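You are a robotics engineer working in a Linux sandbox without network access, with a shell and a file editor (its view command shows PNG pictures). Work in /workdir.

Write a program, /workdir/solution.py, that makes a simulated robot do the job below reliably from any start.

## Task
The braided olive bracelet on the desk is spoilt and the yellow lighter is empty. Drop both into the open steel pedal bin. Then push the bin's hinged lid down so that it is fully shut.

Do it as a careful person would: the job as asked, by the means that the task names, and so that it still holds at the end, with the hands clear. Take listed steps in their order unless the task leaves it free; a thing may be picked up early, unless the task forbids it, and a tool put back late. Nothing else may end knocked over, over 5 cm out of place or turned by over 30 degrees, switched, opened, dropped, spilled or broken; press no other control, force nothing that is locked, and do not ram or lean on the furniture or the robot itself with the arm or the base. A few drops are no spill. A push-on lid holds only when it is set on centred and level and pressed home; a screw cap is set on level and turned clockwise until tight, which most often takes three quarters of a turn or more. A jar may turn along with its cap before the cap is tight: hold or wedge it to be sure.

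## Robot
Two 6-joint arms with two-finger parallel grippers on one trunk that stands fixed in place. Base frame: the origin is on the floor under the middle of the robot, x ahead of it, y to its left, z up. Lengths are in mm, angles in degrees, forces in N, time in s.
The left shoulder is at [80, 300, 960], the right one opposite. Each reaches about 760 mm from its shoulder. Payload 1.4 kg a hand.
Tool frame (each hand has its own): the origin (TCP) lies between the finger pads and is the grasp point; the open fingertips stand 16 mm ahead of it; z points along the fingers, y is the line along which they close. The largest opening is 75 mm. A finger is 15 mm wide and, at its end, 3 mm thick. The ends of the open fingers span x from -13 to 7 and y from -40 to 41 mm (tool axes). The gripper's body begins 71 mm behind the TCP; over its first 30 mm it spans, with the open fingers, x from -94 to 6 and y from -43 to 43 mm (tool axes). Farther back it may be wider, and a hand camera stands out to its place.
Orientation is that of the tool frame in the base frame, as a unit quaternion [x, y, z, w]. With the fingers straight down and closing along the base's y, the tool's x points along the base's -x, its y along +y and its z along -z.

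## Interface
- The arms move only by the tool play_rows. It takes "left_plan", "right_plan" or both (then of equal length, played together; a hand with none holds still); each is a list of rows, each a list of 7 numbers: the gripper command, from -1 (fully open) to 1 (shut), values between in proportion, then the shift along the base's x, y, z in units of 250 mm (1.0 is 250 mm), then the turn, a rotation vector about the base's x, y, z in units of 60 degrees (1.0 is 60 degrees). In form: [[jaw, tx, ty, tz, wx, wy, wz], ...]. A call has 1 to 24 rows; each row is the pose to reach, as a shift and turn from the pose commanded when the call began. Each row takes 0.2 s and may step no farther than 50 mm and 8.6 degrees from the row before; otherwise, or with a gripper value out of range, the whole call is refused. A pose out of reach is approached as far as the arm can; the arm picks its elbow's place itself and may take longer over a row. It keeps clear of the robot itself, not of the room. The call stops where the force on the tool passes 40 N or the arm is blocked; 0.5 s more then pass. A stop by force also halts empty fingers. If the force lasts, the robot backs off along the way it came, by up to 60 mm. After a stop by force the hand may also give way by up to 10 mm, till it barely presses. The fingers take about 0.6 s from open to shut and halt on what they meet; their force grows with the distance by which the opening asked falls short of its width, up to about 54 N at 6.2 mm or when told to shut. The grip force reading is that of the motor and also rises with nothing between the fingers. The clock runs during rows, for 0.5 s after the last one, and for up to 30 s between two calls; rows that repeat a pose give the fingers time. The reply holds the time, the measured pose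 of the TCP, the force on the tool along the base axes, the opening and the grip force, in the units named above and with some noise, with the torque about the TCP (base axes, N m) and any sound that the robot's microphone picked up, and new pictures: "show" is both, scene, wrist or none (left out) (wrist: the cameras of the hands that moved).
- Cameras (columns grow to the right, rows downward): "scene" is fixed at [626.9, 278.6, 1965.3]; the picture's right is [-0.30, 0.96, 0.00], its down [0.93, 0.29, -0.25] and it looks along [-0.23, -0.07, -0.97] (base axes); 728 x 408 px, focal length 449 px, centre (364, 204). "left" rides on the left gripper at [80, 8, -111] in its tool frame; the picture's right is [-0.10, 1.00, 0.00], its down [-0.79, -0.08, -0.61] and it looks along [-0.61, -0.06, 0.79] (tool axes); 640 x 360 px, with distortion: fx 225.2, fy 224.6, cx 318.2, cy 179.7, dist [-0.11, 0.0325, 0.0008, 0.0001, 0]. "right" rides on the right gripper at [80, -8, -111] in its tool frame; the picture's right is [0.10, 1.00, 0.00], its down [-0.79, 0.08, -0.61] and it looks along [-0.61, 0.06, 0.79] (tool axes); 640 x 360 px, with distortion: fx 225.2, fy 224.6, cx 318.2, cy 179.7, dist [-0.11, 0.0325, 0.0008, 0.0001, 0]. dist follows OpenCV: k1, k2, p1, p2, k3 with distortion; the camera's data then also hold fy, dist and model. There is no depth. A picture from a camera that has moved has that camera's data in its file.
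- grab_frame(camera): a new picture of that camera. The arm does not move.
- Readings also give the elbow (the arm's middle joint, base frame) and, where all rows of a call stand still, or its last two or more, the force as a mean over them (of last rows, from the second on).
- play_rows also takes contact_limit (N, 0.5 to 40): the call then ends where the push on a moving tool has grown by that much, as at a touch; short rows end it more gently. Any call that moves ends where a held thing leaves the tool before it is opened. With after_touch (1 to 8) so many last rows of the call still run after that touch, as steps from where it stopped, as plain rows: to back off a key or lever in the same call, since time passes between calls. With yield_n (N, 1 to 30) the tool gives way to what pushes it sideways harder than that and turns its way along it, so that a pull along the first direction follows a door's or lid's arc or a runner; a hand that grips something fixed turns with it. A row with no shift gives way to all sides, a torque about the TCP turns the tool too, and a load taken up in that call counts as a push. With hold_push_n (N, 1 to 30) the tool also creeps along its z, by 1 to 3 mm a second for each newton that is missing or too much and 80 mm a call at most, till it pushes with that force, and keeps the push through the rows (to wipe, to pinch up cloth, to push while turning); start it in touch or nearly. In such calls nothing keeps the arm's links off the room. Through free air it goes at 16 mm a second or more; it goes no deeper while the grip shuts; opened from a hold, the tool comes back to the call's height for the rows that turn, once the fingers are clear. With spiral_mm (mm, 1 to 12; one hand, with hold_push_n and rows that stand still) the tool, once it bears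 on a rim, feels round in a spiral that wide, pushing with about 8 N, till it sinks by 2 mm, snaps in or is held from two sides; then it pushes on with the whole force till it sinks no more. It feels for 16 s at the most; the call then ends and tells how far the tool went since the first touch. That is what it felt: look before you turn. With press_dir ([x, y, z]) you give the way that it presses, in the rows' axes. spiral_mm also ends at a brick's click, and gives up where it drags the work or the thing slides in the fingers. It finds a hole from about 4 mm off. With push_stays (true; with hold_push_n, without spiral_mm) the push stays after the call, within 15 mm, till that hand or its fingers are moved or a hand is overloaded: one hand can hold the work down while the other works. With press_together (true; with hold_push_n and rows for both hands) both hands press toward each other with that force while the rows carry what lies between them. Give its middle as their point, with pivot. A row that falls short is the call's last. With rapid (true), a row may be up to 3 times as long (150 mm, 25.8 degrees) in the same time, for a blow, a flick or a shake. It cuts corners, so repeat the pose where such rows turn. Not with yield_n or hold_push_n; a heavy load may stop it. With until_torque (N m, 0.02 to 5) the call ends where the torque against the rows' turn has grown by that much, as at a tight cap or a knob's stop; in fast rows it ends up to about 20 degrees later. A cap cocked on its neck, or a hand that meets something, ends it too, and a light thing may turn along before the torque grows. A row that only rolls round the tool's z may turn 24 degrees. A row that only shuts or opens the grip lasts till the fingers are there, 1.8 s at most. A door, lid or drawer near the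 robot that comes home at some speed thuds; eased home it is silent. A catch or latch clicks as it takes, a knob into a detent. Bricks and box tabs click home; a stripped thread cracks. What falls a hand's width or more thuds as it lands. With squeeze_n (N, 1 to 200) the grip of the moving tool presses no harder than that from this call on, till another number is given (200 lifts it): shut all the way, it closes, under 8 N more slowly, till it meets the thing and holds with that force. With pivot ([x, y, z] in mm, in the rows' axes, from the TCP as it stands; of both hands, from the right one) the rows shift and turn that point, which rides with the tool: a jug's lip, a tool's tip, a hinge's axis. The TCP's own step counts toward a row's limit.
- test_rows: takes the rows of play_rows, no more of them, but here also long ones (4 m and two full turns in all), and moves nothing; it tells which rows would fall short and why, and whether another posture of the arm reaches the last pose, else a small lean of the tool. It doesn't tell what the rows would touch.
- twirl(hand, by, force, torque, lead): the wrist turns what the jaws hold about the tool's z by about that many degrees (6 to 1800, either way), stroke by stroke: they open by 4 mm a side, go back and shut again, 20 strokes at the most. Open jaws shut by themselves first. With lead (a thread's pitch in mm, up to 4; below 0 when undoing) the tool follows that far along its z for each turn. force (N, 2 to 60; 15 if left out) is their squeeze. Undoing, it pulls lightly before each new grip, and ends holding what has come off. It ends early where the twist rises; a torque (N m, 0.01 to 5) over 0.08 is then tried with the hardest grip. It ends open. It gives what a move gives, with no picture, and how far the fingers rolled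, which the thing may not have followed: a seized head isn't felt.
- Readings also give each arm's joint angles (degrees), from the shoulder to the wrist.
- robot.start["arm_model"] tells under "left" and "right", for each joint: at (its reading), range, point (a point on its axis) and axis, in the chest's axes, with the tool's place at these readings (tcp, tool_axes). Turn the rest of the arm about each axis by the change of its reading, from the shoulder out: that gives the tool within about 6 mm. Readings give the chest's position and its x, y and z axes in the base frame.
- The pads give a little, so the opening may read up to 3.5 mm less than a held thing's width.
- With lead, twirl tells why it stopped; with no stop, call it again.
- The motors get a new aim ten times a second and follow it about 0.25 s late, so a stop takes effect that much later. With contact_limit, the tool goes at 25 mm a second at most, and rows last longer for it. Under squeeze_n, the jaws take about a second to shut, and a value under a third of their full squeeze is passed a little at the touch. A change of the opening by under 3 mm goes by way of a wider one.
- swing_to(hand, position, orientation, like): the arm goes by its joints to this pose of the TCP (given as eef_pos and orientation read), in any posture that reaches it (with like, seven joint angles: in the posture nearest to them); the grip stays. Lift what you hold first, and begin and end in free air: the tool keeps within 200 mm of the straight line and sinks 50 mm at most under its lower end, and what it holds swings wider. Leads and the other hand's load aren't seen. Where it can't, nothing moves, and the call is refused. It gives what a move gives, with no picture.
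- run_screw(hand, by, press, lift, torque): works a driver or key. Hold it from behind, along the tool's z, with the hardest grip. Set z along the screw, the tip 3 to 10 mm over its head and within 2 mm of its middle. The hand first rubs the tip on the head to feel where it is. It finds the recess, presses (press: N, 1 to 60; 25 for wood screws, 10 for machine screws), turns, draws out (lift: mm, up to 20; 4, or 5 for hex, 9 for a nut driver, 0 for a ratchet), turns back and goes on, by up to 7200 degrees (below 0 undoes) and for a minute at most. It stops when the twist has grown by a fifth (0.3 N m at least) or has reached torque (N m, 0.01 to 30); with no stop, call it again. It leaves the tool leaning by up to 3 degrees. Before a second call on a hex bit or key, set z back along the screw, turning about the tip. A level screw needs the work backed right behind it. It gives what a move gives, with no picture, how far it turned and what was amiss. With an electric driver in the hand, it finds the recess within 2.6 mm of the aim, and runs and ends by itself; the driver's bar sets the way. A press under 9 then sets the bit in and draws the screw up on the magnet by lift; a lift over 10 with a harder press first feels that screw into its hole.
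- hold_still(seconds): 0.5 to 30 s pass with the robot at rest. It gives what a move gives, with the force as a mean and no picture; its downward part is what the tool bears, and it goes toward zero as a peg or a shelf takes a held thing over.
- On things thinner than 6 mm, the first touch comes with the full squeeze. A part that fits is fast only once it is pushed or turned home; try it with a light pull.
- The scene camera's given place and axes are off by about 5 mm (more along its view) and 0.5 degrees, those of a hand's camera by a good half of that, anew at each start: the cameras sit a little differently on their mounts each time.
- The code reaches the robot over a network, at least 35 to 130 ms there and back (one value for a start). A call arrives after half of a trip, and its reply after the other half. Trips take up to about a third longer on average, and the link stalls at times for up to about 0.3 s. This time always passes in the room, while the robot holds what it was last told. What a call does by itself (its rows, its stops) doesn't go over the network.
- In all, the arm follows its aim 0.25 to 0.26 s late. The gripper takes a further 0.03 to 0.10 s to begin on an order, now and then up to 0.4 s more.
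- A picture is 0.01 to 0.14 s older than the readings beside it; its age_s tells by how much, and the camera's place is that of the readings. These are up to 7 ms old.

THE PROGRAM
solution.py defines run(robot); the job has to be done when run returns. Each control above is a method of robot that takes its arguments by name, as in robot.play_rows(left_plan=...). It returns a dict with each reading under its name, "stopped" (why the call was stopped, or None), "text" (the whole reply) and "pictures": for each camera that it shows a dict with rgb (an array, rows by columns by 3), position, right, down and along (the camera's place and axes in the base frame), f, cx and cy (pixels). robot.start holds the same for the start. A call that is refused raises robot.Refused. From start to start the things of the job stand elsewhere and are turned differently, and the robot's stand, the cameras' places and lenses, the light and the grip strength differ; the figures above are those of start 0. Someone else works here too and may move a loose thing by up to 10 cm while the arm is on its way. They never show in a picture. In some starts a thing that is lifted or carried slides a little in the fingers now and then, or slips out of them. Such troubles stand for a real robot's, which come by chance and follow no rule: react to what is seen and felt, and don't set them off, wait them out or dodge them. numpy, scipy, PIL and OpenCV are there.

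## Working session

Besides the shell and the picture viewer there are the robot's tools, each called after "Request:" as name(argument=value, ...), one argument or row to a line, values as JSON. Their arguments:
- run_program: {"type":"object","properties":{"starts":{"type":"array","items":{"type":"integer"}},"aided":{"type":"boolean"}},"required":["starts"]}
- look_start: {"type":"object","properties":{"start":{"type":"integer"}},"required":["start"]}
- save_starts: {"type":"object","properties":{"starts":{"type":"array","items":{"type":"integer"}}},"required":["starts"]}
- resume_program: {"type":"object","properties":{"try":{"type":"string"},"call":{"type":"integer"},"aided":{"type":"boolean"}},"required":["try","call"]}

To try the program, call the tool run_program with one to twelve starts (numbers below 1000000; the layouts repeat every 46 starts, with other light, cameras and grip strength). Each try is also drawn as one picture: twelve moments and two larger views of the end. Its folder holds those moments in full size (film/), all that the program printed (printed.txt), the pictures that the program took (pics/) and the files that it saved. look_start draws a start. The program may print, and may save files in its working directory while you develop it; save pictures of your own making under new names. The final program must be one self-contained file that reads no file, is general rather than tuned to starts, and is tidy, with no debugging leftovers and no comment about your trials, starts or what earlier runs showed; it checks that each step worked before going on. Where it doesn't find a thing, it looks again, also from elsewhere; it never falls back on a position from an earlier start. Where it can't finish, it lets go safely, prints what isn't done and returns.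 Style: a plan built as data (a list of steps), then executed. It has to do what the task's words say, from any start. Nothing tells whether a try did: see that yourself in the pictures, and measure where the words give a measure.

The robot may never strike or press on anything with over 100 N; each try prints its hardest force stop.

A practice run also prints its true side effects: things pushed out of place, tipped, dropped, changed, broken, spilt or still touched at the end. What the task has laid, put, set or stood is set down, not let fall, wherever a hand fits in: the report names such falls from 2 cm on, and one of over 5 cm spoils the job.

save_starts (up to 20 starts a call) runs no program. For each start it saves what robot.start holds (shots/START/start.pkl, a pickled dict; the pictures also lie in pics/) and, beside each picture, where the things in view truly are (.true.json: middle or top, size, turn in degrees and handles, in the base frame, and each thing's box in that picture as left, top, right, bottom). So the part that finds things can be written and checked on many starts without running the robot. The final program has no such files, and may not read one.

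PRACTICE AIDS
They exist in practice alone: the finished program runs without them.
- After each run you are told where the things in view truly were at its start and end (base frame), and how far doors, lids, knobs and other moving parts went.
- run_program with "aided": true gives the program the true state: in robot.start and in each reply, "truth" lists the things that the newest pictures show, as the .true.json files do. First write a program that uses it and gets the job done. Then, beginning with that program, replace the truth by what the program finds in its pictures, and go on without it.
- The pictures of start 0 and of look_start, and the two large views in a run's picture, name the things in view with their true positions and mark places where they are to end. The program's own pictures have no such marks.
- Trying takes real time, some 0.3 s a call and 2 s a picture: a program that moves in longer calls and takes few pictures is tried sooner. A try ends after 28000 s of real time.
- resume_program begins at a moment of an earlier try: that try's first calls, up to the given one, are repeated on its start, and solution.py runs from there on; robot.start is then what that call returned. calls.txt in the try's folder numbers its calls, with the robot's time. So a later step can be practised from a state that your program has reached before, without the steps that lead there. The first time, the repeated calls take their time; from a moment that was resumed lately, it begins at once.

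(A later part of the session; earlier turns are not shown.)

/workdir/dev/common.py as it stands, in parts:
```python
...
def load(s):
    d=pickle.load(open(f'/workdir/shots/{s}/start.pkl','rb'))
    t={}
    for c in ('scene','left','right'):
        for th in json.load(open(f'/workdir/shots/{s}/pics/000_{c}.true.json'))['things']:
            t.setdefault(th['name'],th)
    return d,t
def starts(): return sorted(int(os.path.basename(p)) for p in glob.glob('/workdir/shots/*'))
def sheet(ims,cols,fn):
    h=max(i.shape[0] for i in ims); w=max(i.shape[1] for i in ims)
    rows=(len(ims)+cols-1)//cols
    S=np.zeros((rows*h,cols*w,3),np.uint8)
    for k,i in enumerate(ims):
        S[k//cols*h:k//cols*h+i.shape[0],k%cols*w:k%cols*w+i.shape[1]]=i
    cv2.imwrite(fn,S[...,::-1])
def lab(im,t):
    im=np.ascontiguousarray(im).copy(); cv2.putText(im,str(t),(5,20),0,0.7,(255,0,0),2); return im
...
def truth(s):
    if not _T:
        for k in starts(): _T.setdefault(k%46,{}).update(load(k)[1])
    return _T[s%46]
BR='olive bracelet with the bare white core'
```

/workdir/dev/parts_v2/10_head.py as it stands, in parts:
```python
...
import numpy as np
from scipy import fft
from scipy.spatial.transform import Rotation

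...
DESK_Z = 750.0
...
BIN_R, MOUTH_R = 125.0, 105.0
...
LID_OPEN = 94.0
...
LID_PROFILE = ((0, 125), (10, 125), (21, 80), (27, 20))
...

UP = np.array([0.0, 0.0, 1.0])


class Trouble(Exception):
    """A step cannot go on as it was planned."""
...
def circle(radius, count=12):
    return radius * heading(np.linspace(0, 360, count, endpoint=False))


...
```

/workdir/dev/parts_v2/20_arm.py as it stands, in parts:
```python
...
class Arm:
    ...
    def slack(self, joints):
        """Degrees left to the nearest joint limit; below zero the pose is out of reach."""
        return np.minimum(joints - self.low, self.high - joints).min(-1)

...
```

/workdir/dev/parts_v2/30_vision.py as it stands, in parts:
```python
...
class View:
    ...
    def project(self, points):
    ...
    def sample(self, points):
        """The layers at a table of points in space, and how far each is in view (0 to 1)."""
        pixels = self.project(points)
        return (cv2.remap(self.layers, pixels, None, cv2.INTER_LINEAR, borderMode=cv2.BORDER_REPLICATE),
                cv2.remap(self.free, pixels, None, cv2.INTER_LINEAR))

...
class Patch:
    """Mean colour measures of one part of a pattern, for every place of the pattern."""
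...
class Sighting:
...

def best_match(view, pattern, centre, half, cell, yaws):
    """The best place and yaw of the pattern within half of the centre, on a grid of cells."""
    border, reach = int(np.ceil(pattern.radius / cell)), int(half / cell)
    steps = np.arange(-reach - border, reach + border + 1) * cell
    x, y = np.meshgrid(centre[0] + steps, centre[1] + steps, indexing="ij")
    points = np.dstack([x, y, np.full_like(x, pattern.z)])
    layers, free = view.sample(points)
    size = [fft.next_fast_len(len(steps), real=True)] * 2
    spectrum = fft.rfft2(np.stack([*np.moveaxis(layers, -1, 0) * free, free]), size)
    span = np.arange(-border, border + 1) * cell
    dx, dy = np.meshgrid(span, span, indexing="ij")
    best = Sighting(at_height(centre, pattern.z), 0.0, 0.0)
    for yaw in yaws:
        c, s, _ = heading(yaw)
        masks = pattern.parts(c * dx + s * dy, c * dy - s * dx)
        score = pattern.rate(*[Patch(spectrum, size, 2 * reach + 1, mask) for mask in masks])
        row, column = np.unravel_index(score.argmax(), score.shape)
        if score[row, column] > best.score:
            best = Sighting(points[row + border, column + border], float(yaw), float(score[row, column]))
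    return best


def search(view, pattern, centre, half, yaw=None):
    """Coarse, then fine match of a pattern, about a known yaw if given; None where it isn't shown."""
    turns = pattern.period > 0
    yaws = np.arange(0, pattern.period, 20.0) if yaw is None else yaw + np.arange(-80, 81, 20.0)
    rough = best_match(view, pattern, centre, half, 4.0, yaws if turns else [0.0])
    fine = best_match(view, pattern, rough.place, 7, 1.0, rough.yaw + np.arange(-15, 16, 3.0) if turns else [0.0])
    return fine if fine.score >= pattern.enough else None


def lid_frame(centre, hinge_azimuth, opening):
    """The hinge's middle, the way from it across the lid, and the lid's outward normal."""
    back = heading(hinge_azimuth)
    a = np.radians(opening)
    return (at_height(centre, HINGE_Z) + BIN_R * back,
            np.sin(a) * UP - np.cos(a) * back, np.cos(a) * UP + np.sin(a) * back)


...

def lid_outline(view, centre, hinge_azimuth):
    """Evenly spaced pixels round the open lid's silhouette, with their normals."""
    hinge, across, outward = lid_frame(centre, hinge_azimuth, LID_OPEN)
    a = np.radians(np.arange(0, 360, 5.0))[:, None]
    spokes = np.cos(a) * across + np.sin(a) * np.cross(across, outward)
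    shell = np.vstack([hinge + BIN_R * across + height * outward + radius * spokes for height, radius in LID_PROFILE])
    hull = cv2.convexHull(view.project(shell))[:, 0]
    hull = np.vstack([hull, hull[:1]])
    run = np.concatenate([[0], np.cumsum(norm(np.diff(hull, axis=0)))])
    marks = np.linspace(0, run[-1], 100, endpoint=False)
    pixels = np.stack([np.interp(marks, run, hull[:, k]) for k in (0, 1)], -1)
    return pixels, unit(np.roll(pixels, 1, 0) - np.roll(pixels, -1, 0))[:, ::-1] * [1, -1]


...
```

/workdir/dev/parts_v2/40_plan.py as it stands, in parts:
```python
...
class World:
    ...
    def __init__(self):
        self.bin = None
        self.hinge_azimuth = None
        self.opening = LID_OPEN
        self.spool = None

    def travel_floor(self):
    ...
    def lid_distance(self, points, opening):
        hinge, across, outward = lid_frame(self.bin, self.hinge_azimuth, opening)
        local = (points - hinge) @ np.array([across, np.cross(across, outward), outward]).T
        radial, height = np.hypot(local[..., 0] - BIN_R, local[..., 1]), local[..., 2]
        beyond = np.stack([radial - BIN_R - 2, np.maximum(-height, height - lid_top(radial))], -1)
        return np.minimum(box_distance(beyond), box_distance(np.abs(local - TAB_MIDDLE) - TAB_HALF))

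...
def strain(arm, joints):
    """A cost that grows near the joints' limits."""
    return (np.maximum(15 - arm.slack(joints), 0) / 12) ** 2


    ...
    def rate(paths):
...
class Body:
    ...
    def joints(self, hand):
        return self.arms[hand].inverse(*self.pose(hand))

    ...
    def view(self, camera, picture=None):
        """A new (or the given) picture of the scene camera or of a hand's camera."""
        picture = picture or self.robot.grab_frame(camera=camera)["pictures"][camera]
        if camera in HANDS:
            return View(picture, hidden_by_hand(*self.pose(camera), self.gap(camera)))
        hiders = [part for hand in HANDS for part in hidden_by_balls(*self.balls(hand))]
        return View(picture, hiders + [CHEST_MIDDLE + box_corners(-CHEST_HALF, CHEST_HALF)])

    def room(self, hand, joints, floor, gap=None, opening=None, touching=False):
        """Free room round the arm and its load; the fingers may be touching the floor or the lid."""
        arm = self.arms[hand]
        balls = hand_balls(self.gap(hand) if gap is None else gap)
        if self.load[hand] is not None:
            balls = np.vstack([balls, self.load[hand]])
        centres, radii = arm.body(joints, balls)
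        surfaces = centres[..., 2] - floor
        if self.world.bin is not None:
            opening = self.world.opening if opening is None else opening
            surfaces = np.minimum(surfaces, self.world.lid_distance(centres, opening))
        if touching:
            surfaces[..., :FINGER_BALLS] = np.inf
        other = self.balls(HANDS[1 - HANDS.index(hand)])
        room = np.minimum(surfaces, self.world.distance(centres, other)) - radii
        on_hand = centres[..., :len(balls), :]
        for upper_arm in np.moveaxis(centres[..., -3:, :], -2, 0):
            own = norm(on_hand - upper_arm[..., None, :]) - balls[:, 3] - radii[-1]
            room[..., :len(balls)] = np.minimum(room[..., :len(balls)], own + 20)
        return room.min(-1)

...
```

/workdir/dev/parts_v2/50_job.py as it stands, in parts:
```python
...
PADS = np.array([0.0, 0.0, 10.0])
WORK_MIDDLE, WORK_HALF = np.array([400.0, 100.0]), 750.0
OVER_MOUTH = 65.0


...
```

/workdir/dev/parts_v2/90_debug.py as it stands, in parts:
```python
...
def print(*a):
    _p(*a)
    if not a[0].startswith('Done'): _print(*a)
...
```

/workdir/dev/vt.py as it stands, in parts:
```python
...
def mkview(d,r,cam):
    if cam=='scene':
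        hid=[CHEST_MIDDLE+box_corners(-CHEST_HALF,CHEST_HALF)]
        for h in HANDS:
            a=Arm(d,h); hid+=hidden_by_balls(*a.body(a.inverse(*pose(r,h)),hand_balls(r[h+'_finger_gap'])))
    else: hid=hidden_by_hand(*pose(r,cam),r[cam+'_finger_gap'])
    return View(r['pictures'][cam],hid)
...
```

```bash
cd /workdir/dev; grep -h "grasp" ../runs/011_start{1,13,8}/dbg.txt | head -20
python3 - <<'E'
import re
def sub(fn,a,b,n=1):
    s=open(fn).read(); assert s.count(a)==n,(fn,a,s.count(a)); open(fn,'w').write(s.replace(a,b))
H,V,P,J='parts/10_head.py','parts/30_vision.py','parts/40_plan.py','parts/50_job.py'
sub(H,'''UP = np.array([0.0, 0.0, 1.0])
''','''WORK_MIDDLE, WORK_HALF = np.array([400.0, 100.0]), 750.0
UP = np.array([0.0, 0.0, 1.0])
''')
sub(J,'''WORK_MIDDLE, WORK_HALF = np.array([400.0, 100.0]), 750.0
''','')
# vision
sub(V,'''def best_match(view, pattern, centre, half, cell, yaws):
    """The best place and yaw of the pattern within half of the centre, on a grid of cells."""
    border, reach = int(np.ceil(pattern.radius / cell)), int(half / cell)
    steps = np.arange(-reach - border, reach + border + 1) * cell
    x, y = np.meshgrid(centre[0] + steps, centre[1] + steps, indexing="ij")
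    points = np.dstack([x, y, np.full_like(x, pattern.z)])
    layers, free = view.sample(points)
    size = [fft.next_fast_len(len(steps), real=True)] * 2
''','''def level_table(centre, z, cell, count):
    """A square table of level points, count cells to each side of the centre."""
    steps = np.arange(-count, count + 1) * cell
    x, y = np.meshgrid(centre[0] + steps, centre[1] + steps, indexing="ij")
    return np.dstack([x, y, np.full_like(x, z)])


def best_match(view, pattern, centre, half, cell, yaws, allowed=None):
    """The best place and yaw of the pattern within half of the centre, on a grid of cells."""
    border, reach = int(np.ceil(pattern.radius / cell)), int(half / cell)
    points = level_table(centre, pattern.z, cell, reach + border)
    places = points[border:-border, border:-border]
    weight = allowed(places) if allowed else 1
    layers, free = view.sample(points)
    size = [fft.next_fast_len(len(points), real=True)] * 2
''')
sub(V,'''        score = pattern.rate(*[Patch(spectrum, size, 2 * reach + 1, mask) for mask in masks])
        row, column = np.unravel_index(score.argmax(), score.shape)
        if score[row, column] > best.score:
            best = Sighting(points[row + border, column + border], float(yaw), float(score[row, column]))
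''','''        score = weight * pattern.rate(*[Patch(spectrum, size, len(places), mask) for mask in masks])
        top = np.unravel_index(score.argmax(), score.shape)
        if score[top] > best.score:
            best = Sighting(places[top], float(yaw), float(score[top]))
''')
sub(V,'''def search(view, pattern, centre, half, yaw=None):
''','''def search(view, pattern, centre, half, yaw=None, allowed=None):
''')
sub(V,'''    rough = best_match(view, pattern, centre, half, 4.0, yaws if turns else [0.0])
    fine = best_match(view, pattern, rough.place, 7, 1.0, rough.yaw + np.arange(-15, 16, 3.0) if turns else [0.0])
    return fine if fine.score >= pattern.enough else None
''','''    rough = best_match(view, pattern, centre, half, 4.0, yaws if turns else [0.0], allowed)
    yaws = rough.yaw + np.arange(-15, 16, 3.0)
    fine = best_match(view, pattern, rough.place, 7, 1.0, yaws if turns else [0.0], allowed)
    return fine if fine.score >= pattern.enough else None


class Desk:
    """How far the desk extends: over the wood in a scene picture, and maybe on where that ends or is hidden."""
    CELL, COUNT = 10.0, 110

    def __init__(self, scene):
        layers, free = scene.sample(level_table(WORK_MIDDLE, DESK_Z, self.CELL, self.COUNT))
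        wood = (layers[..., 2] > 0.15) & (layers[..., 0] > 70) & (free > 0.5)
        labels, _ = ndimage.label(wood)
        top = labels == 1 + np.bincount(labels[wood] - 1, minlength=1).argmax()
        self.off_top = self.CELL * ndimage.distance_transform_edt(~top)
        self.possible = (self.off_top < 350) & (self.CELL * ndimage.distance_transform_edt(~wood & (free > 0.5)) < 45)

    def cells(self, points):
        index = np.round((points[..., :2] - WORK_MIDDLE) / self.CELL).astype(int) + self.COUNT
        return tuple(np.moveaxis(index.clip(0, 2 * self.COUNT), -1, 0))

    def may_bear(self, points):
        return self.possible[self.cells(points)]
''')
sub(H,'from scipy import fft\n','from scipy import fft, ndimage\n')
sub(V,'''def lid_outline(view, centre, hinge_azimuth):
    """Evenly spaced pixels round the open lid's silhouette, with their normals."""
    hinge, across, outward = lid_frame(centre, hinge_azimuth, LID_OPEN)
    a = np.radians(np.arange(0, 360, 5.0))[:, None]
    spokes = np.cos(a) * across + np.sin(a) * np.cross(across, outward)
    shell = np.vstack([hinge + BIN_R * across + height * outward + radius * spokes for height, radius in LID_PROFILE])
    hull = cv2.convexHull(view.project(shell))[:, 0]
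''','''def lid_shell(centre, hinge_azimuth):
    """Points all over the open lid."""
    hinge, across, outward = lid_frame(centre, hinge_azimuth, LID_OPEN)
    a = np.radians(np.arange(0, 360, 5.0))[:, None]
    spokes = np.cos(a) * across + np.sin(a) * np.cross(across, outward)
    return np.vstack([hinge + BIN_R * across + height * outward + radius * spokes for height, radius in LID_PROFILE])


def lid_outline(view, centre, hinge_azimuth):
    """Evenly spaced pixels round the open lid's silhouette, with their normals."""
    hull = cv2.convexHull(view.project(lid_shell(centre, hinge_azimuth)))[:, 0]
''')
# plan
sub(P,'''        self.opening = LID_OPEN
        self.spool = None
''','''        self.lid_openings = (LID_OPEN,)
        self.spool = None
''')
sub(P,'''    """A cost that grows near the joints' limits."""
    return (np.maximum(15 - arm.slack(joints), 0) / 12) ** 2
''','''    """A cost that grows near the joints' limits and as the arm is stretched out."""
    return (np.maximum(15 - arm.slack(joints), 0) / 12) ** 2 + (np.maximum(45 - joints[..., 2], 0) / 14) ** 2
''')
sub(P,'''    def room(self, hand, joints, floor, gap=None, opening=None, touching=False):
''','''    def room(self, hand, joints, floor, gap=None, lid_openings=None, touching=False):
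''')
sub(P,'''            opening = self.world.opening if opening is None else opening
            surfaces = np.minimum(surfaces, self.world.lid_distance(centres, opening))
''','''            for opening in lid_openings or self.world.lid_openings:
                surfaces = np.minimum(surfaces, self.world.lid_distance(centres, opening))
''')
E
cat > d1.py <<'E'
from vt import *
ims=[]
for s in starts():
    d,_=load(s); T=truth(s); v=mkview(d,d,'scene'); k=Desk(v)
    out=[]
    for n in (BR,'yellow lighter','olive spool'):
        if n in T:
            c=np.array(T[n]['centre'],float); p=c+np.vstack([circle(100,24),circle(50,12)])
            out.append('%d %.2f %3d'%(k.may_bear(c),k.may_bear(p).mean(),k.off_top[k.cells(c)]))
    if any(o[0]=='0' or float(o.split()[1])<0.8 or int(o.split()[2])>100 for o in out): print(s,out)
    if s in (0,1,3,5,8,21,23,26,28,45,37,44):
        t=level_table(WORK_MIDDLE,DESK_Z,10.,110); px=v.project(t); im=cv2.remap(d['pictures']['scene']['rgb'],px,None,cv2.INTER_LINEAR)
        im=im*np.where(k.possible,1,0.35)[...,None]+(k.possible&(v.sample(t)[1]<.5))[...,None]*np.array([0,60,0]); ims.append(lab(cv2.resize(im.clip(0,255).astype(np.uint8),None,fx=2,fy=2),s))
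sheet(ims,4,'/workdir/view/desk.png')
E
python3 d1.py
```

```text
     grasp left [583.0, 502.0, 765.0] az 45 lean 24 cant 0 skew 0 gap 43 [20.0, 67.0, 37.0, 54.0, 10.0, -23.0] room 59
     grasp left [559.0, 485.0, 765.0] az 53 lean 18 cant 0 skew 0 gap 43 [20.0, 65.0, 39.0, 61.0, 10.0, -32.0] room 62
     grasp right [479.0, -58.0, 766.0] az -222 lean -6 cant 0 skew -30 gap 56 [37.0, 56.0, 59.0, 64.0, -6.0, -101.0] room 10
     grasp right [519.0, -21.0, 773.0] az -260 lean 0 cant -14 skew 30 gap 56 [38.0, 64.0, 42.0, 61.0, -7.0, -62.0] room 41
     grasp right [481.0, -60.0, 766.0] az -227 lean -6 cant 0 skew -30 gap 56 [37.0, 57.0, 56.0, 66.0, -6.0, -96.0] room 10
     grasp left [664.0, 74.0, 766.0] az 9 lean 41 cant -6 skew -45 gap 75 [-23.0, 75.0, 26.0, 39.0, 17.0, -28.0] room 47
     grasp left [644.0, 71.0, 766.0] az 16 lean 38 cant -6 skew -35 gap 75 [-24.0, 73.0, 28.0, 44.0, 20.0, -36.0] room 50
     grasp left [652.0, 16.0, 769.0] az 7 lean 40 cant -12 skew -45 gap 75 [-27.0, 77.0, 24.0, 38.0, 14.0, -33.0] room 43
     grasp left [632.0, 14.0, 768.0] az 6 lean 38 cant -8 skew -40 gap 75 [-28.0, 75.0, 26.0, 41.0, 15.0, -32.0] room 31
     grasp left [499.0, 395.0, 768.0] az 85 lean -5 cant -4 skew 0 gap 43 [20.0, 53.0, 64.0, 61.0, -8.0, -65.0] room 62
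     grasp left [493.0, 396.0, 768.0] az 85 lean -5 cant -4 skew 0 gap 43 [20.0, 52.0, 66.0, 60.0, -8.0, -65.0] room 68
     grasp left [638.0, 109.0, 764.0] az -63 lean 38 cant 3 skew 40 gap 75 [-14.0, 72.0, 30.0, 48.0, -27.0, 43.0] room 52
     grasp left [626.0, 115.0, 765.0] az -64 lean 35 cant 3 skew 35 gap 75 [-14.0, 71.0, 32.0, 51.0, -26.0, 46.0] room 54
     grasp left [604.0, 540.0, 764.0] az 35 lean 29 cant 0 skew 0 gap 43 [23.0, 70.0, 33.0, 48.0, 6.0, -11.0] room 55
     grasp left [588.0, 541.0, 764.0] az 46 lean 30 cant 0 skew 0 gap 43 [23.0, 66.0, 40.0, 46.0, 11.0, -20.0] room 61
     grasp left [454.0, 215.0, 766.0] az 22 lean 2 cant 0 skew 0 gap 56 [-10.0, 47.0, 74.0, 56.0, 2.0, -32.0] room 74
     grasp left [449.0, 223.0, 766.0] az 22 lean 2 cant 0 skew 0 gap 56 [-9.0, 46.0, 76.0, 55.0, 2.0, -32.0] room 74
     grasp left [485.0, 122.0, 766.0] az 55 lean 9 cant 0 skew -5 gap 57 [-21.0, 54.0, 61.0, 63.0, 9.0, -75.0] room 75
     grasp left [479.0, 127.0, 766.0] az 55 lean 9 cant 0 skew -5 gap 57 [-20.0, 52.0, 64.0, 61.0, 9.0, -75.0] room 75
     grasp right [-156.0, -549.0, 766.0] az -118 lean -8 cant 0 skew 10 gap 59 [-129.0, 45.0, 82.0, 62.0, -2.0, -10.0] room 58
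3 ['1 1.00 232', '1 0.47 152', '1 0.97  53']
11 ['1 1.00   0', '1 0.81  14', '0 0.47  50']
12 ['1 1.00   0', '1 1.00   0', '0 0.94  50']
14 ['1 1.00   0', '1 1.00  10', '0 1.00  50']
19 ['1 0.97   0', '1 0.50  94', '0 0.86  50']
20 ['1 0.97  44', '1 1.00   0', '1 0.53  60']
31 ['1 0.89  50', '1 1.00  10', '0 0.39 102']
32 ['1 1.00   0', '1 1.00  10', '0 0.86  50']
33 ['1 1.00   0', '1 1.00  10', '0 1.00  50']
36 ['1 1.00   0', '1 1.00  10', '1 0.78  36']
39 ['1 1.00   0', '1 1.00  10', '0 1.00  50']
41 ['1 1.00   0', '1 1.00  10', '1 0.64  44']
44 ['1 1.00 121', '1 1.00   0', '1 1.00  94']
52 ['1 1.00   0', '1 1.00   0', '0 1.00  50']
57 ['1 1.00   0', '1 1.00  10', '1 0.78  36']
60 ['1 1.00   0', '1 1.00   0', '0 0.94  53']
66 ['1 1.00   0', '1 1.00  14', '0 0.69  50']
68 ['1 1.00   0', '1 1.00   0', '0 1.00  50']
78 ['1 0.97  50', '1 1.00  10', '1 0.78  44']
79 ['1 1.00   0', '1 1.00   0', '0 1.00  53']
83 ['1 1.00   0', '1 0.69  70', '1 0.72  44']
85 ['1 1.00   0', '1 1.00  10', '0 0.81  50']
86 ['1 1.00  31', '1 0.33 128', '1 1.00  42']
90 ['1 1.00 150', '0 0.11 433', '1 1.00 142']
117 ['1 0.97   0', '1 1.00   0', '0 1.00  50']
135 ['1 1.00   0', '1 0.39 111', '1 0.89  20']
```

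View /workdir/view/desk.png

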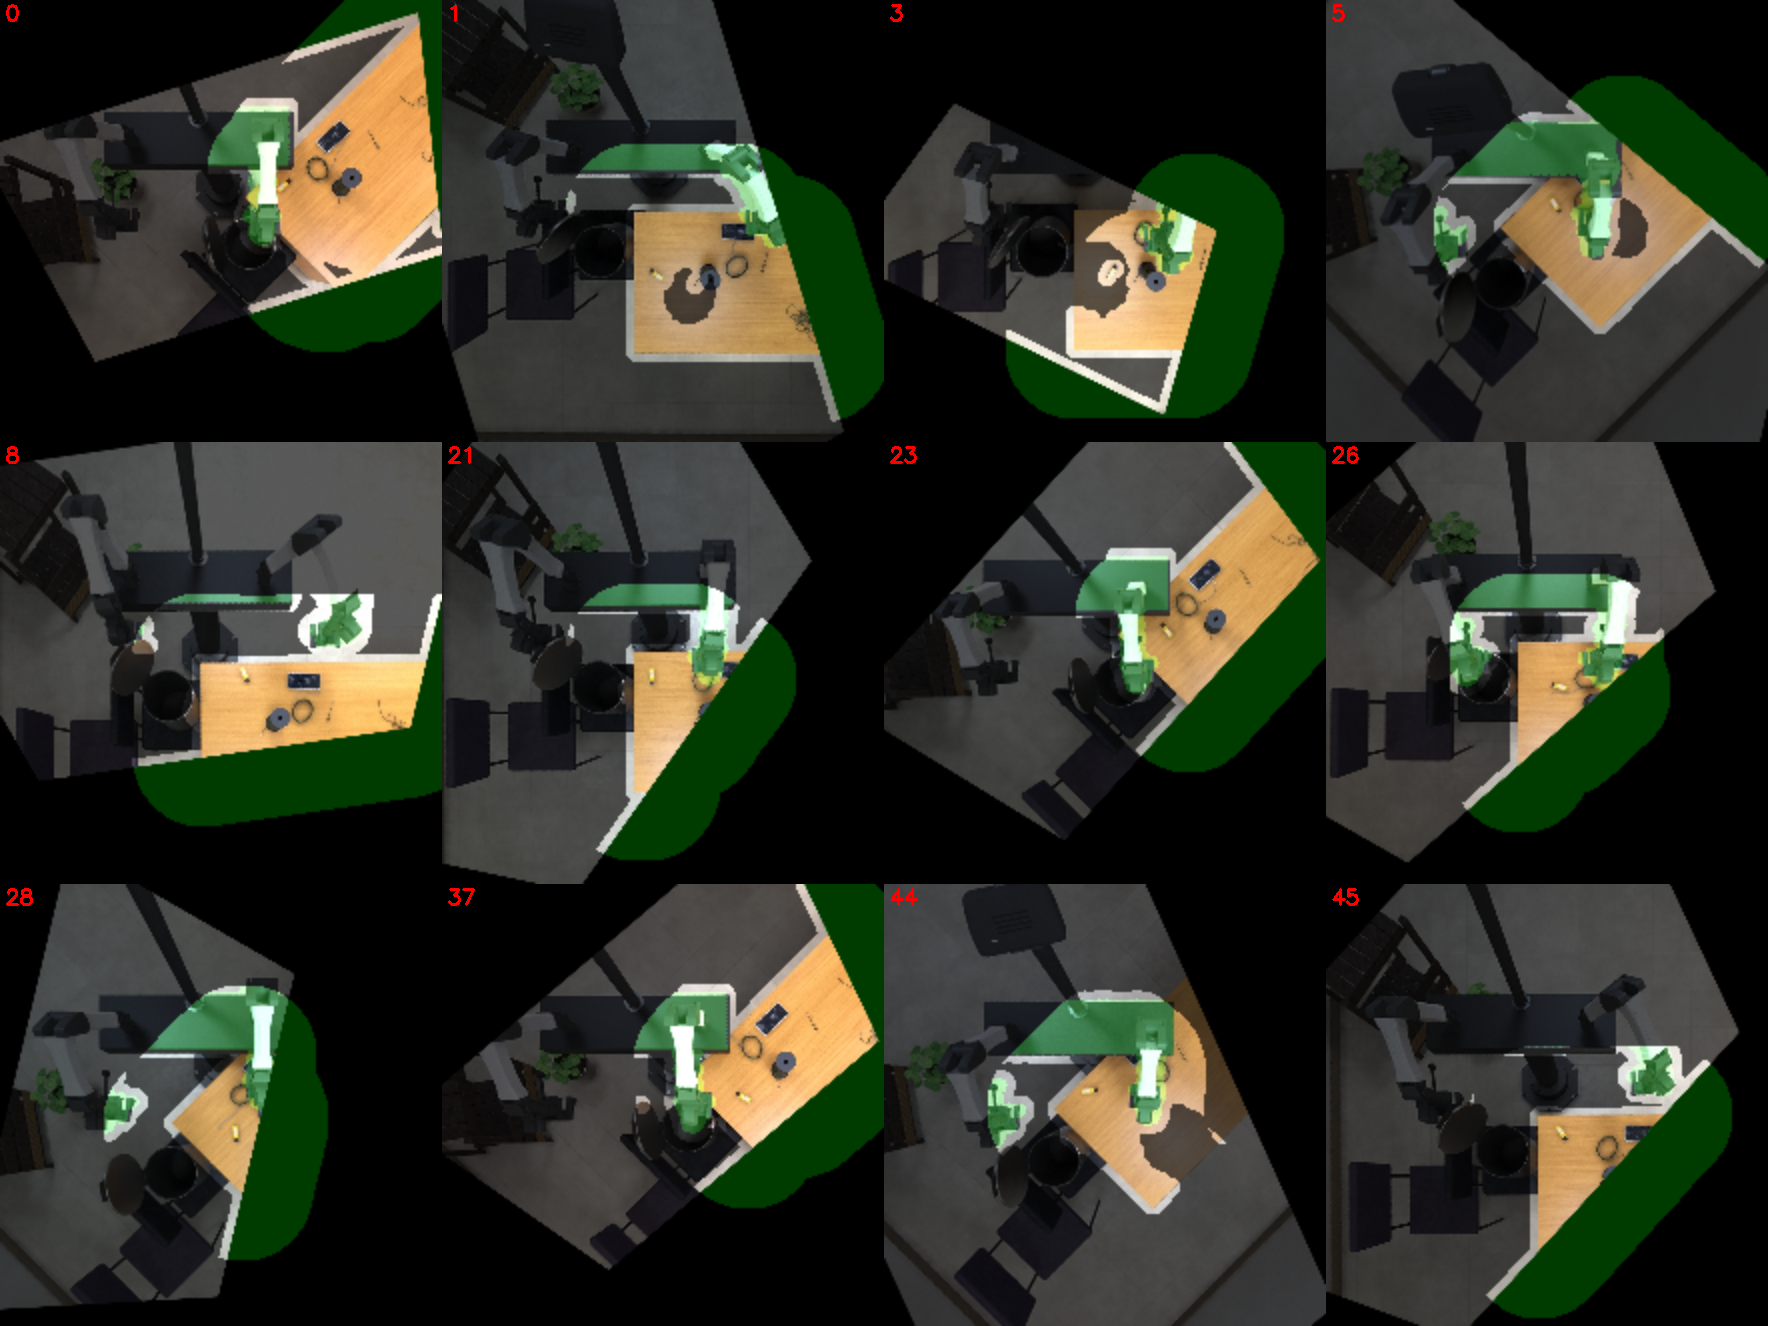

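```bash
cd /workdir/dev; python3 - <<'E'
def sub(fn,a,b,n=1):
    s=open(fn).read(); assert s.count(a)==n,(fn,a,s.count(a)); open(fn,'w').write(s.replace(a,b))
V='parts/30_vision.py'
s=open(V).read(); a=s.index('class Desk:'); b=s.index('    def cells(')
s=s[:a]+'''class Desk:
    """How far the desk extends: round the wood in a scene picture, and maybe on where that is hidden."""
    CELL, COUNT = 10.0, 110

    def __init__(self, scene):
        layers, free = scene.sample(level_table(WORK_MIDDLE, DESK_Z, self.CELL, self.COUNT))
        bright, warm = (layers[..., 0] > 70) & (free > 0.5), layers[..., 2]
        floor, wood = np.percentile(warm[bright], [10, 97])
        labels, _ = ndimage.label(ndimage.binary_opening(bright & (warm > floor + 0.35 * (wood - floor)), iterations=2))
        sizes = np.bincount(labels.ravel())
        cells = np.argwhere((labels > 0) & (sizes[labels] >= 0.1 * sizes[1:].max(initial=0)))
        if not len(cells):
            raise Trouble("the desk is not to be seen")
        top = cv2.fillConvexPoly(np.zeros_like(free), cv2.convexHull(np.int32(cells[:, ::-1])), 1.0)
        self.off_top = self.CELL * ndimage.distance_transform_edt(1 - top)
        self.possible = self.off_top < np.where(free > 0.5, 70, 350)

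'''+s[b:]
open(V,'w').write(s)
E
python3 d1.py
```

```text
(no output)
```

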